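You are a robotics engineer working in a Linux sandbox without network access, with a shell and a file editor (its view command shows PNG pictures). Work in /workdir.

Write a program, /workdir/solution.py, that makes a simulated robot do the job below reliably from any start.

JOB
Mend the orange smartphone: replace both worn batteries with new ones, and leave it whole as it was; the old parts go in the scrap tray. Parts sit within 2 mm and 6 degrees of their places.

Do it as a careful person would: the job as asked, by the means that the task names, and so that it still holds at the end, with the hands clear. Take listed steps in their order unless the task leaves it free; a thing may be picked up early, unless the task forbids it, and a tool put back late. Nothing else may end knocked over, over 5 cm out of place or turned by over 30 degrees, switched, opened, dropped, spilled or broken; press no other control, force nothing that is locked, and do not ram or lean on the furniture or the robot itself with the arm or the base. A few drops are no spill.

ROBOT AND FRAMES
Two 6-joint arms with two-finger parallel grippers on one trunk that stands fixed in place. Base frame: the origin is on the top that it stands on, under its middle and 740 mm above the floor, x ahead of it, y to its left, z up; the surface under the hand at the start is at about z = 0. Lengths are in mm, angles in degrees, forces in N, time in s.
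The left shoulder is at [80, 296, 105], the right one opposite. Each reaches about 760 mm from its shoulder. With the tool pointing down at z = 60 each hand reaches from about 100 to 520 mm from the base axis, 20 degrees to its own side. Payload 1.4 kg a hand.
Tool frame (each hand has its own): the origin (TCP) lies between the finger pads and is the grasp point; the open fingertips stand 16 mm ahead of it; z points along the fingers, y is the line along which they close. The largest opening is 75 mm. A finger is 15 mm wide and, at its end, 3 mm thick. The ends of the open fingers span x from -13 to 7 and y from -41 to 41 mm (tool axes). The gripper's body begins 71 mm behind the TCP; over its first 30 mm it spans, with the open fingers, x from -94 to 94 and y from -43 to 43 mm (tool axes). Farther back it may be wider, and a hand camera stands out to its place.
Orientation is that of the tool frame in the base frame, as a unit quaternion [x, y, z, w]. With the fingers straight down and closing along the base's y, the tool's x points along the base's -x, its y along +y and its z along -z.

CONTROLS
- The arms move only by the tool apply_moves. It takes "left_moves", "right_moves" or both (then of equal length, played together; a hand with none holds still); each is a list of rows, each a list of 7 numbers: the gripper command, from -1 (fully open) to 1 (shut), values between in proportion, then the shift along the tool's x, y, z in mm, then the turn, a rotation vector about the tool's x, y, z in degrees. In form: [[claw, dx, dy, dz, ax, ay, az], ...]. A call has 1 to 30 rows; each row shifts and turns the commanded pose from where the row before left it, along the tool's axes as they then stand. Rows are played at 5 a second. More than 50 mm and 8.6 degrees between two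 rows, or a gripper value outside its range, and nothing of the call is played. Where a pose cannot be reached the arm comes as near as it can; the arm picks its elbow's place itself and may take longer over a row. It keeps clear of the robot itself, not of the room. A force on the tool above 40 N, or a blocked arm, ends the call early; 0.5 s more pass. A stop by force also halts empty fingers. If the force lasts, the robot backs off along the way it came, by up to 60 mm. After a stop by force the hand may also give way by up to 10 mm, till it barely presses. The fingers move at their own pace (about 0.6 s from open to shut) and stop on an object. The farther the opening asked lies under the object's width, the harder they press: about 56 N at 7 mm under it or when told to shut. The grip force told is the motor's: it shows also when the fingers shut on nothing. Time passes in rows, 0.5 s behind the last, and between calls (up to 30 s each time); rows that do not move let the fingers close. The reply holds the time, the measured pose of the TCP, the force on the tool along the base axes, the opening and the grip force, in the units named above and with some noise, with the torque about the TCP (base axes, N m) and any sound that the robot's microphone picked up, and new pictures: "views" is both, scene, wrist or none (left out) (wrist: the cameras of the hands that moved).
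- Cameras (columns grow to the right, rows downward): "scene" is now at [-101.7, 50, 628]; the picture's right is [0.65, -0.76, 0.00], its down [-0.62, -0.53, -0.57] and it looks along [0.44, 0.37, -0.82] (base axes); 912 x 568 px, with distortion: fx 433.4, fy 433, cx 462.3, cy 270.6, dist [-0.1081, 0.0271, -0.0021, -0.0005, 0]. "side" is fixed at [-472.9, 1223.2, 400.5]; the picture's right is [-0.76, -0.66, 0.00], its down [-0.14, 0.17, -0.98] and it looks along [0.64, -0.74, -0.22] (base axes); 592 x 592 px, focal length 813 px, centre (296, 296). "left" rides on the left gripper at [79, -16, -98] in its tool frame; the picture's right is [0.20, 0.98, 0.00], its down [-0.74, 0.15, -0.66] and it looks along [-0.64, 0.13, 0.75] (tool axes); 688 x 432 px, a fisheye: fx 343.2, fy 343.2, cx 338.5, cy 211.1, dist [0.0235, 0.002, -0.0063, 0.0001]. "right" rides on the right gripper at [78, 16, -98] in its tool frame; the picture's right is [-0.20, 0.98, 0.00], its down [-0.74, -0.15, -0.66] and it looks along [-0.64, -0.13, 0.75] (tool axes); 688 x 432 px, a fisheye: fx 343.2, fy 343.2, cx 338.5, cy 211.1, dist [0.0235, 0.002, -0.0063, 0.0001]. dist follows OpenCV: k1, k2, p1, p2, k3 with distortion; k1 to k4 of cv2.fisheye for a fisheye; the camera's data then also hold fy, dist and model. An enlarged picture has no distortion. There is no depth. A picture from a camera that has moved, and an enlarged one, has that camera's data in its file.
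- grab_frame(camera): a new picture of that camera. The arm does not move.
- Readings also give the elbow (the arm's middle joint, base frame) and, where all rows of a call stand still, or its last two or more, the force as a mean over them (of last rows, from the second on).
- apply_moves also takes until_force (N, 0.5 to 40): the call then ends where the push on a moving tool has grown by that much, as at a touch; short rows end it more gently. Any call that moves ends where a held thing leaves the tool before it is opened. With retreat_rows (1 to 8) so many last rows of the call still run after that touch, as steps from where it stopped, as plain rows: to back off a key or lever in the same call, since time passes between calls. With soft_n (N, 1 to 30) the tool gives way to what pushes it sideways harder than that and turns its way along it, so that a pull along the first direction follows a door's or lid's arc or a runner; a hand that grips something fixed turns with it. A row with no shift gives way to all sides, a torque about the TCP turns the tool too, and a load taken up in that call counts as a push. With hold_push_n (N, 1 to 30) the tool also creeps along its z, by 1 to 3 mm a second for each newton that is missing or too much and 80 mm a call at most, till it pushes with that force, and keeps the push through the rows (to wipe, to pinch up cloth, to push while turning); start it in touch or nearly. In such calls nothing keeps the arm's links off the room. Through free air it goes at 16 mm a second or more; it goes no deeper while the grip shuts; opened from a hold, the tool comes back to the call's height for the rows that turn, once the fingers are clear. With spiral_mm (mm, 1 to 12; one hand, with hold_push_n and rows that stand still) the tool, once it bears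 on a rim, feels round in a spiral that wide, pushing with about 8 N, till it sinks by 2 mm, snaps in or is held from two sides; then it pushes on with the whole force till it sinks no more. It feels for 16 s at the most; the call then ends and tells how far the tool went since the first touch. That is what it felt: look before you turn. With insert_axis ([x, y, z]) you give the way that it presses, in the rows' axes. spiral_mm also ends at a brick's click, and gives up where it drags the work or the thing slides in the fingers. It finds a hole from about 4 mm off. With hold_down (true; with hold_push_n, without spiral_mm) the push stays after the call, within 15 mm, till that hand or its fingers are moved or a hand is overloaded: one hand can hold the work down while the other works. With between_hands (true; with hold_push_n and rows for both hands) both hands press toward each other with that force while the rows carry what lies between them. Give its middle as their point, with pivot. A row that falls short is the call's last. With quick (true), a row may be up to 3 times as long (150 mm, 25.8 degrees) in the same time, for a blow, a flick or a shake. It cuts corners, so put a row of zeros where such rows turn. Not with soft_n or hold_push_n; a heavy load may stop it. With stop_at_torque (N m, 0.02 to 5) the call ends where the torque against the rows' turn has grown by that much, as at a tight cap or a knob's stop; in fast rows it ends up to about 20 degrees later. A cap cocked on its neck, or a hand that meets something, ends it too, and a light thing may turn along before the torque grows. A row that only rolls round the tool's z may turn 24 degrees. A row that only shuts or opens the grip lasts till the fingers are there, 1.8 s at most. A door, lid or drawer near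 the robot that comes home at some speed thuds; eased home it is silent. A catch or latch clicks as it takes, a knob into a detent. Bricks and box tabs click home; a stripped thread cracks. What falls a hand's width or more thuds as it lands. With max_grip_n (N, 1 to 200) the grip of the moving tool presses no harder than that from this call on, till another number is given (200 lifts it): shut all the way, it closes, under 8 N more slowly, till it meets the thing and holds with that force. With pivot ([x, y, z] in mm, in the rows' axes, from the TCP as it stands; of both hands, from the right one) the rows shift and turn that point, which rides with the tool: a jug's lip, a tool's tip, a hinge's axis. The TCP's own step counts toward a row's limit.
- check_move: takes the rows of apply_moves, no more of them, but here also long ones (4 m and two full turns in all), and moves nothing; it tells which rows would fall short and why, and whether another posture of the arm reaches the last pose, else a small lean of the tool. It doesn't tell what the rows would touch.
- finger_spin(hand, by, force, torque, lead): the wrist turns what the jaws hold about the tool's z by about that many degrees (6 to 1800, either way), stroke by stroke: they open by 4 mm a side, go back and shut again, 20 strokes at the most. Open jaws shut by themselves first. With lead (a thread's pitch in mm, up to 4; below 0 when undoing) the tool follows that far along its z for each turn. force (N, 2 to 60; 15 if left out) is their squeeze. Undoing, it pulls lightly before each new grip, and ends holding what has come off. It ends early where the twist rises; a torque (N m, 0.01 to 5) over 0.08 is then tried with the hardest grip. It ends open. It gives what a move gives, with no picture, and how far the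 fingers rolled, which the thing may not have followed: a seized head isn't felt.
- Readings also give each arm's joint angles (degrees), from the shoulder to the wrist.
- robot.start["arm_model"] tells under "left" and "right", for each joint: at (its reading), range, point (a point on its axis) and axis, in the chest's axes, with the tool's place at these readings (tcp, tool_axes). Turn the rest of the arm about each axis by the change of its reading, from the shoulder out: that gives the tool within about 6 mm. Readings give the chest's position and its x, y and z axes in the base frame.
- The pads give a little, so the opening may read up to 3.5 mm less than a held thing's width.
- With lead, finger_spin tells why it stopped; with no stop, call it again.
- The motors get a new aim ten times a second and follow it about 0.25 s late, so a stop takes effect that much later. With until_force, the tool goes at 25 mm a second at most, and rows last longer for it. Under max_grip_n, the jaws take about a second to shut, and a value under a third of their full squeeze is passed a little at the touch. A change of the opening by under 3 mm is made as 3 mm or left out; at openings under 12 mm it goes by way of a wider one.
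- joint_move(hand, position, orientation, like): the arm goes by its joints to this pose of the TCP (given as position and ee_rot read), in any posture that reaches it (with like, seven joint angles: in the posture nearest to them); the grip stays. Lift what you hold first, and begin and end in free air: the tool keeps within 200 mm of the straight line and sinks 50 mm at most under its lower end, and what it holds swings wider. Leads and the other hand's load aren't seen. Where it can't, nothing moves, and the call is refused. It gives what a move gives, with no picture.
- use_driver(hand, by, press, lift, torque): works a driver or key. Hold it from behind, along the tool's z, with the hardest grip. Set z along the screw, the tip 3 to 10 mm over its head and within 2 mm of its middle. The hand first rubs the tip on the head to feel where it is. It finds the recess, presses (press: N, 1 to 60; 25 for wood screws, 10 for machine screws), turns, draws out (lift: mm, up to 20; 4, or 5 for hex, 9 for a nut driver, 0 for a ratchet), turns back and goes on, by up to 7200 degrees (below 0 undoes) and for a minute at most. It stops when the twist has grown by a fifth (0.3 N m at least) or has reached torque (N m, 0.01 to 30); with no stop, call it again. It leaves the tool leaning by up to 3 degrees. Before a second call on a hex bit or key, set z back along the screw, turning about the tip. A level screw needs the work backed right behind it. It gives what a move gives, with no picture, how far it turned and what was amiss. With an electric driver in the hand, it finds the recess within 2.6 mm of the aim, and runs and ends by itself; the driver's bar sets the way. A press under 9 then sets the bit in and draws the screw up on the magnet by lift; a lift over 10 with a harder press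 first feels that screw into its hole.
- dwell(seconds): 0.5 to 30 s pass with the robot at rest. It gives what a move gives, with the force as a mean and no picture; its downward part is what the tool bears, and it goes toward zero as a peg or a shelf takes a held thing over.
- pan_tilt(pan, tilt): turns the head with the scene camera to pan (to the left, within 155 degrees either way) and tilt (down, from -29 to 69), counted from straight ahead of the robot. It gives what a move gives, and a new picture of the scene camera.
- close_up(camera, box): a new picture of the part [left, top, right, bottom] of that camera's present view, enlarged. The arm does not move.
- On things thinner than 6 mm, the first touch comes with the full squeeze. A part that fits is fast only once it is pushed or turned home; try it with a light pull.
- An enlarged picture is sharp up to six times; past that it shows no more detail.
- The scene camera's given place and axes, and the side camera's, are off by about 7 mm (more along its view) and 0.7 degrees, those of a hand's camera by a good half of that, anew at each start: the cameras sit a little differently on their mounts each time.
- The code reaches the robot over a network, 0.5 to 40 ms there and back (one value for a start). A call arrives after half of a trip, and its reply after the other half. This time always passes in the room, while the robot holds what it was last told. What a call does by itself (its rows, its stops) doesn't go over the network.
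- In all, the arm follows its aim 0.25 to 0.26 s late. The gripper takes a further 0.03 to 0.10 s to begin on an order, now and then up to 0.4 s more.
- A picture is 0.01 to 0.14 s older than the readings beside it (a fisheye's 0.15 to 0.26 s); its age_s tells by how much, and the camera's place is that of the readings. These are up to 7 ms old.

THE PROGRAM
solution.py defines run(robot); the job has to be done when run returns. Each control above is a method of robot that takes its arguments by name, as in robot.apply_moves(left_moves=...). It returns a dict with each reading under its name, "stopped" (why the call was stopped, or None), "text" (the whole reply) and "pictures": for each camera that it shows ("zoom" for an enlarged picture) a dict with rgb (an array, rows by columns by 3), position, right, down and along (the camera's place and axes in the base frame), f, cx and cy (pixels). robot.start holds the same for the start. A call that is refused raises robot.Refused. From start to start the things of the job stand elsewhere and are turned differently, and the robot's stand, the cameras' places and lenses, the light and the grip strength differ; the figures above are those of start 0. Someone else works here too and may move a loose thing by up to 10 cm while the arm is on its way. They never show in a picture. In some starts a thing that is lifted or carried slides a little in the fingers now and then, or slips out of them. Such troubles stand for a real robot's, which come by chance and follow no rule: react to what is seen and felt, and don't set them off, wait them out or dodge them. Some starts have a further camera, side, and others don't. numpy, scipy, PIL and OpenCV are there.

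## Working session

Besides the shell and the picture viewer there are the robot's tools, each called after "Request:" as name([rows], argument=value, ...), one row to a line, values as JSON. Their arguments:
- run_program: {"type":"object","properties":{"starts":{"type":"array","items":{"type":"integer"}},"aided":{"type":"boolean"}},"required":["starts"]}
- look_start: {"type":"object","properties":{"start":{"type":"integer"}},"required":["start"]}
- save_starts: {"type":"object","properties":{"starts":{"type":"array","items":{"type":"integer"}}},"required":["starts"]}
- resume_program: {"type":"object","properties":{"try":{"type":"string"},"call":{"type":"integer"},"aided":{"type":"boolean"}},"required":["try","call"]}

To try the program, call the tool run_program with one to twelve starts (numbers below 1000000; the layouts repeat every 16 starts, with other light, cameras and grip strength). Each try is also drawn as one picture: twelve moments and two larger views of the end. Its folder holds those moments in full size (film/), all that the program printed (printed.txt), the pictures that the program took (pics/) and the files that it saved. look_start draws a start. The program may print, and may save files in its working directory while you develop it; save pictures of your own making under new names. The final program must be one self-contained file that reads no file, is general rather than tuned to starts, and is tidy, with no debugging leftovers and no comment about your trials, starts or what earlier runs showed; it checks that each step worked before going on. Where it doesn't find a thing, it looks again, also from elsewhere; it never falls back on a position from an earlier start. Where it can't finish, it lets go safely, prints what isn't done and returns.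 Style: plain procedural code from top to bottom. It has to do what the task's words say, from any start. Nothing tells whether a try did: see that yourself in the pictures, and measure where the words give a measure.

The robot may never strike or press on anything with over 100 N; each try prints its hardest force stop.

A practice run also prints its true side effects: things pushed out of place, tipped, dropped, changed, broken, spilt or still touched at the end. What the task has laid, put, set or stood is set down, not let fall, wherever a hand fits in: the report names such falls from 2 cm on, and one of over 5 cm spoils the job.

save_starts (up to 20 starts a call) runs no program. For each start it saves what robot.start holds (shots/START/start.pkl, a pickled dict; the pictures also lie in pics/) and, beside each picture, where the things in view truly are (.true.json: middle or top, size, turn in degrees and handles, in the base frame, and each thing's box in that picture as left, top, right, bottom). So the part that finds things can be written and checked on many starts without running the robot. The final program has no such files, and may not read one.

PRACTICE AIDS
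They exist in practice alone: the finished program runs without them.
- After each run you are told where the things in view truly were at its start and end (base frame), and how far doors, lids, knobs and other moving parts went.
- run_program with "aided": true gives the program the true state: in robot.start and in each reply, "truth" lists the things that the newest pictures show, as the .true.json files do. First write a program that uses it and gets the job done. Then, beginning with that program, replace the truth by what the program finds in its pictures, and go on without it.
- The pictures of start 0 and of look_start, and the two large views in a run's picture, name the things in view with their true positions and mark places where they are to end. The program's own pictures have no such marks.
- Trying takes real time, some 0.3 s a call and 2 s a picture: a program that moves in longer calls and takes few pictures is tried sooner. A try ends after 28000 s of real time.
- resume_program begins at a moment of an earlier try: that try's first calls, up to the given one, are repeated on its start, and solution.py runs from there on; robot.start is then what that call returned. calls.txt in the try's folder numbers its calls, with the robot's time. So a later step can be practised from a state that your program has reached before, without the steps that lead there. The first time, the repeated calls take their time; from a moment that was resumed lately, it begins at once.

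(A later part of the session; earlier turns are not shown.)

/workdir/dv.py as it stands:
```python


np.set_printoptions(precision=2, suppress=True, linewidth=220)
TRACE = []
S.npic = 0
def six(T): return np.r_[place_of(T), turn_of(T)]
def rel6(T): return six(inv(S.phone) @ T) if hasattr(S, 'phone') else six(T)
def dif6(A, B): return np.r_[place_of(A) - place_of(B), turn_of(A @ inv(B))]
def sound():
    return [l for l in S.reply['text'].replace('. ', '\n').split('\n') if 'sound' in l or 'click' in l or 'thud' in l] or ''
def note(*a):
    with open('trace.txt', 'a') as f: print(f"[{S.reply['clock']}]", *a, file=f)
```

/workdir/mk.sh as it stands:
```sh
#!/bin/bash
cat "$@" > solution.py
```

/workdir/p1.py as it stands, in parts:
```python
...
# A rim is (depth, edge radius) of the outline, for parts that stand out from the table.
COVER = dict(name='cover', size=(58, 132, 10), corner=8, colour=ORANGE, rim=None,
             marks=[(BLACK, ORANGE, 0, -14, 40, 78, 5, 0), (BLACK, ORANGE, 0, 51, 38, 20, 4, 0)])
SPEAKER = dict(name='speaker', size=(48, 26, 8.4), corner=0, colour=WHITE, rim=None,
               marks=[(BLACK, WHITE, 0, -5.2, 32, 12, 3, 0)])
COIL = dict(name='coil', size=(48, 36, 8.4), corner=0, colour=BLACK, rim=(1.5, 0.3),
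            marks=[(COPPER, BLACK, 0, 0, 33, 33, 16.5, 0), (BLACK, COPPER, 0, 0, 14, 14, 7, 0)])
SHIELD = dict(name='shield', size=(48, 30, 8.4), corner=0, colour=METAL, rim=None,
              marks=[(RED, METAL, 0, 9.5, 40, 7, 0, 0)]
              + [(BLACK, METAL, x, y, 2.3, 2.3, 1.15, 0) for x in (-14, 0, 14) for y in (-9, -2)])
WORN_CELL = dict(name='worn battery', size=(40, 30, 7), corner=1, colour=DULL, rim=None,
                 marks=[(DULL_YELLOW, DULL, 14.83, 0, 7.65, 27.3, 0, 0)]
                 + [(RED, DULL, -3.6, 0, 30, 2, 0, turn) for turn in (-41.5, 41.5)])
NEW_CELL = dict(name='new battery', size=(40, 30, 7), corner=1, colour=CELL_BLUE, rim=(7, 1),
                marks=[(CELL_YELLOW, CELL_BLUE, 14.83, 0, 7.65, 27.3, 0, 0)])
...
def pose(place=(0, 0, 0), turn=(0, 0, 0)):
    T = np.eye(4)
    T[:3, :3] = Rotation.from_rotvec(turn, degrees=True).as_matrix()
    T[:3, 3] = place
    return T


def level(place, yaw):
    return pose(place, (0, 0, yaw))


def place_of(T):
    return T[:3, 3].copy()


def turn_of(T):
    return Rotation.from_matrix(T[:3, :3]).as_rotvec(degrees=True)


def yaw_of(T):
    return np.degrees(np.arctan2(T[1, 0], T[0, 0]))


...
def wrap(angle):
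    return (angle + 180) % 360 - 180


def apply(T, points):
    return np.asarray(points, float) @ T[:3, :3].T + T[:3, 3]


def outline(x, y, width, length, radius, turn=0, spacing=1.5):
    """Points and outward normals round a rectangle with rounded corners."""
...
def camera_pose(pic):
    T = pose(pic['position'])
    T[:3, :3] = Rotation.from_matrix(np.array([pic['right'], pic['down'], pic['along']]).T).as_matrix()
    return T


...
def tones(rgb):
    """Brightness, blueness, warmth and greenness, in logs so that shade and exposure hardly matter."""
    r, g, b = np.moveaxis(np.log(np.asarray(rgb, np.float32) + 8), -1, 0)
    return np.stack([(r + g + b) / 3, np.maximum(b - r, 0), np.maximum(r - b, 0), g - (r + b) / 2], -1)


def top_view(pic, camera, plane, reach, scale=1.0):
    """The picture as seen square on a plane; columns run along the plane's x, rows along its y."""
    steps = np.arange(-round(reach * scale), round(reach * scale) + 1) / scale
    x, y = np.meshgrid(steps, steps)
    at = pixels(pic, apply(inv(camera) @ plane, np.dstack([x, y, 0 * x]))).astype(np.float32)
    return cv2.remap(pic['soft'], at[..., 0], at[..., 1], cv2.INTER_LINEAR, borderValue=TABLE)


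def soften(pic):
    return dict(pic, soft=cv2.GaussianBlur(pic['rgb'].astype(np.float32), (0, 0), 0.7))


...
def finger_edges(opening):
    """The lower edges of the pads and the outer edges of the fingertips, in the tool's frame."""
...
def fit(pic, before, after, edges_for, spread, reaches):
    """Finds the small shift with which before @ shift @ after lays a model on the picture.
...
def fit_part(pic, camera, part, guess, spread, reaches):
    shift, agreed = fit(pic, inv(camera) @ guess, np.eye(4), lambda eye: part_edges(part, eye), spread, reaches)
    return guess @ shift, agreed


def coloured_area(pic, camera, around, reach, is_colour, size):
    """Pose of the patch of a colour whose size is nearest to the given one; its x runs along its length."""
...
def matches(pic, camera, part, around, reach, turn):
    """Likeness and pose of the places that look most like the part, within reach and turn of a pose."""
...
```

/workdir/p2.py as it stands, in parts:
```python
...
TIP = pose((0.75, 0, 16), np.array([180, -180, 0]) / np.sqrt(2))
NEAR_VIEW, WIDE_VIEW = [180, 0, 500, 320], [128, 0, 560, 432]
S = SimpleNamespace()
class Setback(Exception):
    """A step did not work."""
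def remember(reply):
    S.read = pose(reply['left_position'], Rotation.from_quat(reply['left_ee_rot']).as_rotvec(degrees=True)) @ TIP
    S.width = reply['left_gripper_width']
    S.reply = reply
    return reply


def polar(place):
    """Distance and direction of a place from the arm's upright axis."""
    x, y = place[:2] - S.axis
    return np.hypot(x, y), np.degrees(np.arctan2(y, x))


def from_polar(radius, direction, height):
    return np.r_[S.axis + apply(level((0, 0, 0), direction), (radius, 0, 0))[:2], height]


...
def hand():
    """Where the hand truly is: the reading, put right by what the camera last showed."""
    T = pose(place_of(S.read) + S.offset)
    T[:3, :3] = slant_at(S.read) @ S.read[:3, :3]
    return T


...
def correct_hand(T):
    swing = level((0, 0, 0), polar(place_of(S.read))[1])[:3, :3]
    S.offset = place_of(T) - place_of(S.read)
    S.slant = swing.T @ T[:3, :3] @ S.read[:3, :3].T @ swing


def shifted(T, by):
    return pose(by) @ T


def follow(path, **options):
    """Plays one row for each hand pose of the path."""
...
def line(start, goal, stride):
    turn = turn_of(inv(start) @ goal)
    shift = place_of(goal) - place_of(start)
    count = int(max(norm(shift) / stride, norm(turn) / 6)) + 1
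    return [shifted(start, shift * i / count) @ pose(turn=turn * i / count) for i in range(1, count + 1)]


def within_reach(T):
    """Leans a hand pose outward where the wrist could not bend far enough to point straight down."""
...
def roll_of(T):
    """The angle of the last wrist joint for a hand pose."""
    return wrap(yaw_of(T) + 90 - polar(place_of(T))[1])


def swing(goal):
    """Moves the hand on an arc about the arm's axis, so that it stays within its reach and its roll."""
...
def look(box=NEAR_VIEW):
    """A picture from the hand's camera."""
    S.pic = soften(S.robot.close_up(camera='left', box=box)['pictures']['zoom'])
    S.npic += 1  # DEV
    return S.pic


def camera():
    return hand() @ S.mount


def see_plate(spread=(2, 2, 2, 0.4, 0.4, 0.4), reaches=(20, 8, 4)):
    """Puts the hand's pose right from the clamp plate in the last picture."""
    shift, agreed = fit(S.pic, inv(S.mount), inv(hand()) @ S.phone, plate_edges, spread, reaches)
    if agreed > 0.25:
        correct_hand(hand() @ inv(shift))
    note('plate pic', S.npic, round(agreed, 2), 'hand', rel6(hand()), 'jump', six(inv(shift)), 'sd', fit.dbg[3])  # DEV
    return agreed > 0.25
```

View /workdir/tmp/a.png

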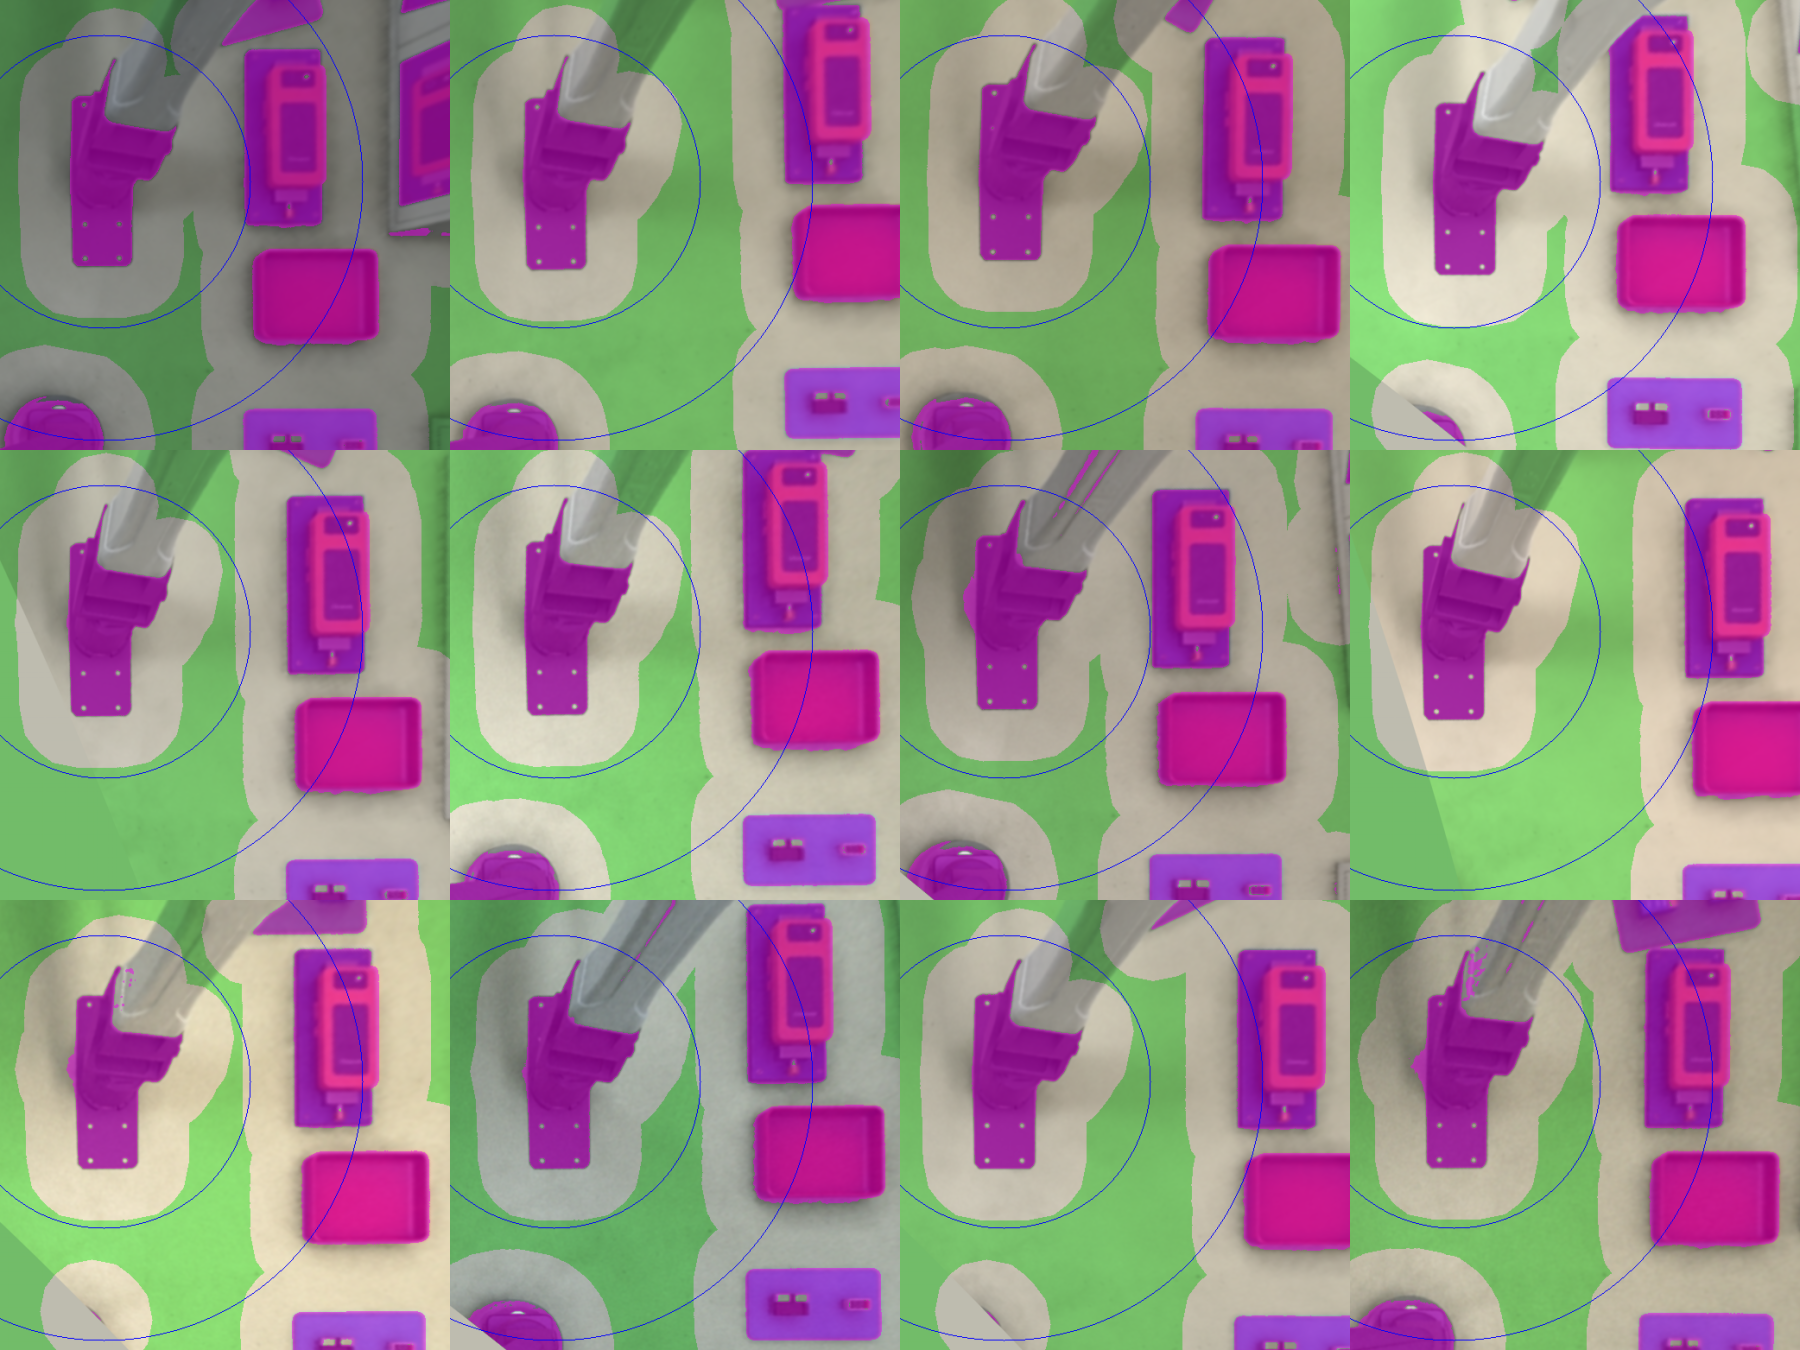

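```bash
cd /workdir && python3 - <<'E'
s=open('p1.py').read()
s=s.replace("COVER = dict(name='cover', size=(58, 132, 10), corner=8,","COVER = dict(name='cover', size=(58, 132, 10), depth=6.5, corner=8,")
s=s.replace("size=(48, 26, 8.4), corner","size=(48, 26, 8.4), depth=4.8, corner").replace("size=(48, 36, 8.4), corner","size=(48, 36, 8.4), depth=4.8, corner").replace("size=(48, 30, 8.4), corner","size=(48, 30, 8.4), depth=4.8, corner")
s=s.replace("size=(40, 30, 7), corner","size=(40, 30, 7), depth=3, corner")
open('p1.py','w').write(s)
E
cat > p3.py <<'E'


# ---------------------------------------------------------------- finding things

CARRY, MOST_ROLL = 48, 114


def get_ready(robot):
    """Swings the arm aside and finds from the fingers how the camera sits on the hand."""
    S.robot = robot
    remember(robot.start)
    S.axis = np.array(robot.start['arm_model']['left']['point'][0][:2]) + robot.start['chest position'][:2]
    S.offset, S.slant, S.opening, S.held, S.phone = np.zeros(3), np.eye(3), 75, None, None
    S.mount = inv(S.read) @ camera_pose(robot.start['pictures']['left'])
    swing(level(from_polar(230, polar(place_of(hand()))[1], 110), yaw_of(hand())))
    eye = pose(place_of(S.mount))
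    best, most = None, 0.6
    for direction in (80, 95, 110):
        swing(level(from_polar(230, direction, 110), direction))
        look()
        for reaches in ((48, 24, 12, 6, 3), (30, 30, 12, 6, 3)):
            shift, agreed = fit(S.pic, inv(S.mount) @ eye, inv(eye) @ inv(TIP), lambda _: finger_edges(S.width),
                                (4, 4, 4, 0.3, 0.3, 0.3), reaches)
            note('mount', six(shift), agreed)  # DEV
            if agreed > most:
                best, most = shift, agreed
        if most > 0.95:
            break
    if best is None:
        raise Setback('the camera does not show the fingers')
    S.mount = eye @ inv(best) @ inv(eye) @ S.mount


def overview():
    pic = soften(S.robot.grab_frame(camera='scene')['pictures']['scene'])
    return pic, camera_pose(pic)


def map_table(pic, eye):
    """For each place round the arm, how far the table is bare about it."""
    view = tones(top_view(pic, eye, pose((*S.axis, 0)), 400))
    usual = np.median(view[150:400, 400:600], (0, 1))
    bare = (abs(view - usual) < (0.45, 0.12, 0.15, 0.1)).all(2).astype(np.uint8)
    cv2.circle(bare, (400 - S.axis).astype(int), 75, 0, -1)
    return cv2.distanceTransform(bare, cv2.DIST_L2, 5)


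def find_phone(cover):
    """Finds the cover from afar and from near by, and takes the phone's frame from it."""
    pic, eye = overview()
    S.room = map_table(pic, eye)
    for likeness, where in matches(pic, eye, cover, pose((330, 330, 34)), 180, 12):
        cover.at = where
        if likeness > 0.65 and see_again(cover):
            break
    else:
        cover.at = pose((330, 330, 34))
        search(cover)
        if not see_again(cover):
            raise Setback('the phone was not found')
    S.phone = level((*place_of(cover.at)[:2], 0), yaw_of(cover.at))
    correct_hand(seat_of(cover) @ inv(cover.at) @ hand())
    cover.at = seat_of(cover)
    if not see_plate():
        raise Setback('the clamp under the phone was not found')


def seat_of(part):
    return S.phone @ pose(part.seat)


def over_phone(T):
    return S.phone is not None and (abs(place_of(inv(S.phone) @ T)[:2]) < (45, 85)).all()


def glance(part):
    look(WIDE_VIEW if part.size[1] > 100 else NEAR_VIEW)
    if over_phone(hand()):
        see_plate()


def recognise(part, around, reach, turn):
    """Sets the part's pose from the last picture, if it shows there within reach and turn of a pose."""
    for likeness, where in matches(S.pic, camera(), part, around, reach, turn):
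        where, agreed = fit_part(S.pic, camera(), part, where, (4, 4, 6, 1.5, 1.5, 3), (14, 7, 3))
        twin = any(other is not part and other.name == part.name and other.done
                   and norm((place_of(other.at) - place_of(where))[:2]) < 22 for other in S.parts)
        note('  part', part.name, 'pic', S.npic, 'like', round(likeness, 2), 'agreed', round(agreed, 2), rel6(where), 'in hand', six(inv(hand()) @ where), 'twin' * twin)  # DEV
        if agreed > 0.55 and not twin:
            part.at = where
            return True
    return False


def hover_over(T, height=CARRY):
    """The hand pose above a part's pose, turned half round if the wrist cannot roll that far."""
    above = level((*place_of(T)[:2], height), yaw_of(T))
    return above if abs(roll_of(above)) < MOST_ROLL else above @ pose(turn=(0, 0, 180))


def rise(height=CARRY):
    for _ in range(3):
        if hand()[2, 3] < height - 4:
            follow(line(hand(), shifted(hand(), (0, 0, height - hand()[2, 3])), 8))


def see_again(part):
    """Goes over the part's last known place and looks for it there."""
    rise()
    swing(hover_over(part.at, max(CARRY, part.at[2, 3] + 25)))
    glance(part)
    return recognise(part, part.at, 28, 12)


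def search(part):
    """Looks for the part from higher up, round its last known place first and then all over the table."""
    radius, direction = polar(place_of(part.at))
    near = [(np.clip(radius - 45 + out, 170, 330), direction + side) for out, side in ((0, 0), (-60, 0), (0, -20), (0, 20))]
    rise(100)
    for radius, direction in near + [(r, d) for r, ds in ((190, range(-80, 81, 32)), (320, range(70, -71, -20))) for d in ds]:
        swing(within_reach(level(from_polar(radius, direction, 130), direction - 90)))
        look(WIDE_VIEW)
        for height in (part.size[2] + 3, 34):
            if recognise(part, pose(from_polar(radius + 55, direction, height)), 130, 180):
                return
    raise Setback(f'the {part.name} was not found')


def find(part):
    for _ in range(3):
        if see_again(part):
            return
        search(part)
    raise Setback(f'the {part.name} was not found')


def find_area(is_colour, size, height, name):
    """Finds a coloured thing with the head's camera, moving the arm out of the way if need be."""
    for direction in (None, -60, 100):
        if direction is not None:
            rise(100)
            swing(level(from_polar(220, direction, 100), direction))
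        found = coloured_area(*overview(), pose((300, 350, height)), 350, is_colour, size)
        if found is not None:
            return found
    raise Setback(f'the {name} was not found')


# ---------------------------------------------------------------- handling parts

def set_fingers(opening):
    S.opening = opening
    follow([hand()], max_grip_n=22)


def see_lying(part):
    glance(part)
    if not recognise(part, part.at, 14, 0):
        raise Setback(f'the {part.name} is not where it was')


def see_held(part):
    glance(part)
    if S.width < part.size[0] - 6 or not recognise(part, hand() @ S.grip, 12, 6):
        raise Setback(f'the {part.name} is not in the hand')
    S.grip = inv(hand()) @ part.at


def steer(see, goal, within):
    """Looks and moves by turns until the hand is at its goal."""
    for step in range(10):
        see()
        miss = inv(goal()) @ hand()
        note(' steer', step, six(miss))  # DEV
        if (abs(place_of(miss)) < np.array(within) * (1 + step / 10)).all() and norm(turn_of(miss)) < 1 + step / 5:
            return
        follow(line(hand(), goal(), 4), until_force=8)
    raise Setback('the hand does not come to its goal')


def take(part):
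    find(part)
    turned = 180 * (abs(wrap(yaw_of(hand()) - yaw_of(part.at))) > 90)
    in_phone = over_phone(part.at)
    hold = level((0, part.hold, -part.depth), turned)
    set_fingers(min(part.size[0] + (part.gap if in_phone else 14), 75))
    follow(line(hand(), part.at @ hold @ pose((0, 0, part.depth + 6)), 6))
    steer(lambda: see_lying(part), lambda: part.at @ hold @ pose((0, 0, part.depth + 2)), (1.2 if in_phone else 2.5, 2, 1.5))
    follow(line(hand(), part.at @ hold, 1.5), until_force=6)
    steer(lambda: see_lying(part), lambda: part.at @ hold, (1.5, 2, 0.7))
    S.grip = inv(hand()) @ part.at
    set_fingers(0)
    if abs(S.width + 0.7 - part.size[0]) > 1.5:
        raise Setback(f'the grip on the {part.name} is not right')
    S.held = part
    see_held(part)
    note('GRIPPED', part.name, rel6(part.at), 'seat', part.seat, 'grip', six(S.grip), S.width)  # DEV
    follow(line(hand(), shifted(hand(), (0, 0, 16)), 2))
    rise()
    see_held(part)


def carry(part, goal):
    """Brings the held part over a pose."""
    rise()
    above = goal @ inv(S.grip)
    above[2, 3] = CARRY
    swing(above)
    see_held(part)
    if norm((place_of(part.at) - place_of(goal))[:2]) > 20:
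        swing(above)
        see_held(part)


def let_go(part, gap):
    S.held = None
    set_fingers(min(part.size[0] + gap, 75))
    follow(line(hand(), shifted(hand(), (0, 0, 14)), 3))


def set_down(part, goal):
    """Lowers the held part until it rests, and lets go."""
    follow(line(hand(), shifted(goal @ inv(S.grip), (0, 0, 12)), 6), until_force=8)
    for _ in range(6):
        before = hand()
        if follow(line(before, shifted(before, (0, 0, -18)), 1.5), until_force=4) and before[2, 3] - hand()[2, 3] < 1:
            break
    part.at = hand() @ S.grip
    note('DOWN', part.name, 'height', part.at[2, 3] - goal[2, 3])  # DEV
    if part.at[2, 3] > goal[2, 3] + 10:
        raise Setback(f'something is in the way of the {part.name}')
    let_go(part, 12)
    see_lying(part)


def free_spot(part):
    """A bare place on the table near the phone, with room for the part and the fingers."""
    rim = outline(0, 0, part.size[0] + 16, part.size[1], 0, spacing=5)[0]
    best, least = None, np.inf
    for radius in range(170, 300, 10):
        for direction in range(-90, 20, 3):
            spot = level(from_polar(radius, direction, part.size[2]), direction)
            points = apply(spot, np.vstack([rim, rim / 2]))
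            column, row = np.round(points[:, :2] - S.axis + 400).astype(int).T
            room = S.room[row, column].min() - 8
            for other in S.parts:
                if other is not part and other.at is not None:
                    outside = abs(apply(inv(other.at), points)[:, :2]) - np.array(other.size[:2]) / 2 - (8, 0)
                    room = min(room, norm(np.maximum(outside, 0), axis=1).min())
            cost = norm(place_of(spot) - place_of(S.phone)) - 15 * min(room, 22)
            if room > 8 and cost < least:
                best, least = spot, cost
    if best is None:
        raise Setback(f'there is no room for the {part.name}')
    return best


def park(part):
    spot = free_spot(part)
    carry(part, spot)
    set_down(part, spot)


def scrap(part):
    """Lays the held battery in its half of the tray."""
    for _ in range(3):
        tray = S.tray if abs(wrap(yaw_of(S.tray))) < 90 else S.tray @ pose(turn=(0, 0, 180))
        spot = level((*apply(tray, (25 * np.sign(part.seat[1]), 0, 0))[:2], 4 + part.size[2]), yaw_of(tray) - 90)
        carry(part, spot)
        look(WIDE_VIEW)
        seen = coloured_area(S.pic, camera(), pose((*place_of(tray)[:2], 20)), 170, is_red, (130, 100))
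        note('tray', None if seen is None else dif6(seen, tray))  # DEV
        S.tray = find_area(is_red, (135, 110), 15, 'scrap tray') if seen is None else seen
        if seen is not None and norm((place_of(seen) - place_of(tray))[:2]) < 8:
            return set_down(part, spot)
    raise Setback('the scrap tray does not stay in view')


def miss_of(part):
    miss = inv(seat_of(part)) @ part.at
    note('MISS', part.name, six(miss))  # DEV
    return miss


def insert(part):
    """Lowers the held part between its guides."""
    seat = seat_of(part)
    carry(part, seat)
    follow(line(hand(), shifted(seat, (0, 0, 9)) @ inv(S.grip), 5))
    for _ in range(4):
        steer(lambda: see_held(part), lambda: shifted(seat, (0, 0, 5)) @ inv(S.grip), (0.6, 0.6, 1.0))
        follow(line(hand(), shifted(hand(), (0, 0, -14)), 1), until_force=5)
        see_held(part)
        if miss_of(part)[2, 3] < 1.5:
            break
        follow(line(hand(), shifted(hand(), (0, 0, 5)), 2))
    else:
        raise Setback(f'the {part.name} does not go in')
    follow([hand()] * 10, hold_push_n=15)
    note(S.reply['text'])  # DEV
    see_held(part)
    miss_of(part)
    follow(line(hand(), shifted(hand(), (0, 0, 8)), 2))
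    let_go(part, part.gap)
    see_lying(part)
    miss_of(part)


def new_part(kind, y, z, gap, hold=0):
    return SimpleNamespace(**kind, seat=(0, y, z), gap=gap, hold=hold, at=None, done=False)


def run(robot):
    cover = new_part(COVER, 0, 34, 12)
    bridges = [new_part(SPEAKER, -47, 30.6, 8), new_part(COIL, -11, 30.6, 8), new_part(SHIELD, 27, 30.6, 8)]
    worn = [new_part(WORN_CELL, -26, 29, 5, 4), new_part(WORN_CELL, 7, 29, 5)]
    new = [new_part(NEW_CELL, -26, 29, 5, 4), new_part(NEW_CELL, 7, 29, 5)]
    S.parts = [cover] + bridges + worn + new
    try:
        get_ready(robot)
        S.tray = find_area(is_red, (135, 110), 15, 'scrap tray')
        find_phone(cover)
        for part in bridges + worn:
            part.at = seat_of(part)
        for part in [cover] + bridges:
            take(part)
            park(part)
        for part in worn:
            take(part)
            scrap(part)
            part.done = True
        mat = find_area(is_green, (160, 90), 10, 'mat')
        mat = mat if abs(wrap(yaw_of(mat))) < 90 else mat @ pose(turn=(0, 0, 180))
        for part, side in zip(new, (-40, 40)):
            part.at = mat @ pose((side, 0, 7))
        for part in new + bridges[::-1] + [cover]:
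            take(part)
            insert(part)
            part.done = True
        rise(100)
    except Setback as trouble:
        print('Not done:', trouble)
E
sed -i 's/^def rel6(T): .*/def rel6(T): return six(inv(S.phone) @ T) if S.phone is not None else six(T)/' dv.py
python3 - <<'E'
s=open('/workdir/dv.py').read()
s=s.replace("""    return [l for l in S.reply['text'].replace('. ', '\\n').split('\\n') if 'sound' in l or 'click' in l or 'thud' in l] or ''""","""    return [l for l in S.reply['text'].replace('. ', '\\n').split('\\n') if 'ound' in l or 'click' in l or 'thud' in l or 'heard' in l] or ''""")
open('/workdir/dv.py','w').write(s)
E
./mk.sh p1.py p2.py dv.py p3.py && python3 -c "import solution"
```

```text
(no output)
```

Request:
run_program(starts=[0,3])

```text
start 0: the program ran to its end; ended at 147 s after 139 calls; force stops 0; side effects: rp worn0 is still touched; picture: runs/011_start0/film.png
truly, at the start (base frame, mm): blue battery middle [269.0, 522.0, 14.0], turned -75.0 degrees; blue battery middle [191.0, 501.0, 14.0], turned -75.0 degrees; phone cover middle [269.0, 348.0, 29.0], turned -90.0 degrees; scrap tray top [299.0, 163.0, 4.0], turned -90.0 degrees; power bank cover middle [354.0, -188.0, 10.0], turned -90.0 degrees; scrap tray middle [299.0, 163.0, 11.0], turned -90.0 degrees; power bank leaflet middle [533.0, -188.0, 133.0], turned -90.0 degrees; black work mat middle [304.0, -188.0, 2.0], turned -90.0 degrees; power bank case middle [262.0, -188.0, 10.0], turned -90.0 degrees; orange phone leaflet middle [488.0, 445.0, 133.0], turned -91.0 degrees; charge display middle [339.0, -8.0, 14.0], turned -90.0 degrees; small parts mat middle [299.0, -8.0, 5.0], turned -90.0 degrees; charger board middle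 [265.0, -8.0, 14.0], turned -90.0 degrees; green parts mat middle [230.0, 511.0, 5.0], turned -75.0 degrees
truly, at the end (base frame, mm): blue battery middle [269.0, 522.0, 14.0], turned -75.0 degrees; blue battery middle [191.0, 501.0, 14.0], turned -75.0 degrees; camera module middle [260.0, 401.0, 27.0], turned -90.0 degrees; charging board middle [269.0, 295.0, 25.0], turned -90.0 degrees; connector shield middle [218.0, 101.0, 4.0], turned -142.0 degrees; charging coil middle [125.0, 44.0, 4.0], turned -166.0 degrees; speaker module middle [174.0, 70.0, 4.0], turned -154.0 degrees; phone cover middle [133.0, 158.0, 5.0], turned -154.0 degrees; worn battery middle [261.0, 162.0, 49.0], turned 180.0 degrees; worn battery middle [269.0, 322.0, 26.0], turned -90.0 degrees; scrap tray top [299.0, 163.0, 4.0], turned -90.0 degrees; scrap tray middle [299.0, 163.0, 11.0], turned -90.0 degrees; power bank cover middle [354.0, -188.0, 10.0], turned -90.0 degrees; power bank leaflet middle [533.0, -188.0, 133.0], turned -90.0 degrees; charger board middle [265.0, -8.0, 14.0], turned -90.0 degrees; small parts mat middle [299.0, -8.0, 5.0], turned -90.0 degrees
Not done: the scrap tray does not stay in view

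start 3: the program ran to its end; ended at 152 s after 150 calls; force stops 0; side effects: rp worn0 is still touched; picture: runs/011_start3/film.png
truly, at the start (base frame, mm): blue battery middle [281.0, 550.0, 14.0], turned -93.0 degrees; blue battery middle [201.0, 554.0, 14.0], turned -93.0 degrees; phone cover middle [319.0, 348.0, 29.0], turned -90.0 degrees; scrap tray top [349.0, 163.0, 4.0], turned -90.0 degrees; power bank cover middle [404.0, -188.0, 10.0], turned -90.0 degrees; orange phone leaflet middle [559.0, 286.0, 133.0], turned -87.0 degrees; black work mat middle [354.0, -188.0, 2.0], turned -90.0 degrees; scrap tray middle [349.0, 163.0, 11.0], turned -90.0 degrees; power bank case middle [312.0, -188.0, 10.0], turned -90.0 degrees; power bank leaflet middle [583.0, -188.0, 133.0], turned -90.0 degrees; charge display middle [389.0, -8.0, 14.0], turned -90.0 degrees; small parts mat middle [349.0, -8.0, 5.0], turned -90.0 degrees; charger board middle [315.0, -8.0, 14.0], turned -90.0 degrees; green parts mat middle [241.0, 552.0, 5.0], turned -93.0 degrees
truly, at the end (base frame, mm): blue battery middle [281.0, 550.0, 14.0], turned -93.0 degrees; blue battery middle [201.0, 554.0, 14.0], turned -93.0 degrees; charging board middle [319.0, 295.0, 25.0], turned -90.0 degrees; connector shield middle [68.0, 146.0, 4.0], turned 179.0 degrees; charging coil middle [193.0, 52.0, 4.0], turned -154.0 degrees; speaker module middle [229.0, 97.0, 4.0], turned -142.0 degrees; phone cover middle [175.0, 180.0, 5.0], turned -140.0 degrees; worn battery middle [316.0, 174.0, 51.0], turned 180.0 degrees; worn battery middle [319.0, 322.0, 26.0], turned -90.0 degrees; scrap tray top [349.0, 163.0, 4.0], turned -90.0 degrees; scrap tray middle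 [349.0, 163.0, 11.0], turned -90.0 degrees; power bank cover middle [404.0, -188.0, 10.0], turned -90.0 degrees; black work mat middle [354.0, -188.0, 2.0], turned -90.0 degrees; power bank case middle [312.0, -188.0, 10.0], turned -90.0 degrees; charger board middle [315.0, -8.0, 14.0], turned -90.0 degrees; small parts mat middle [349.0, -8.0, 5.0], turned -90.0 degrees
Not done: the worn battery is not in the hand
```

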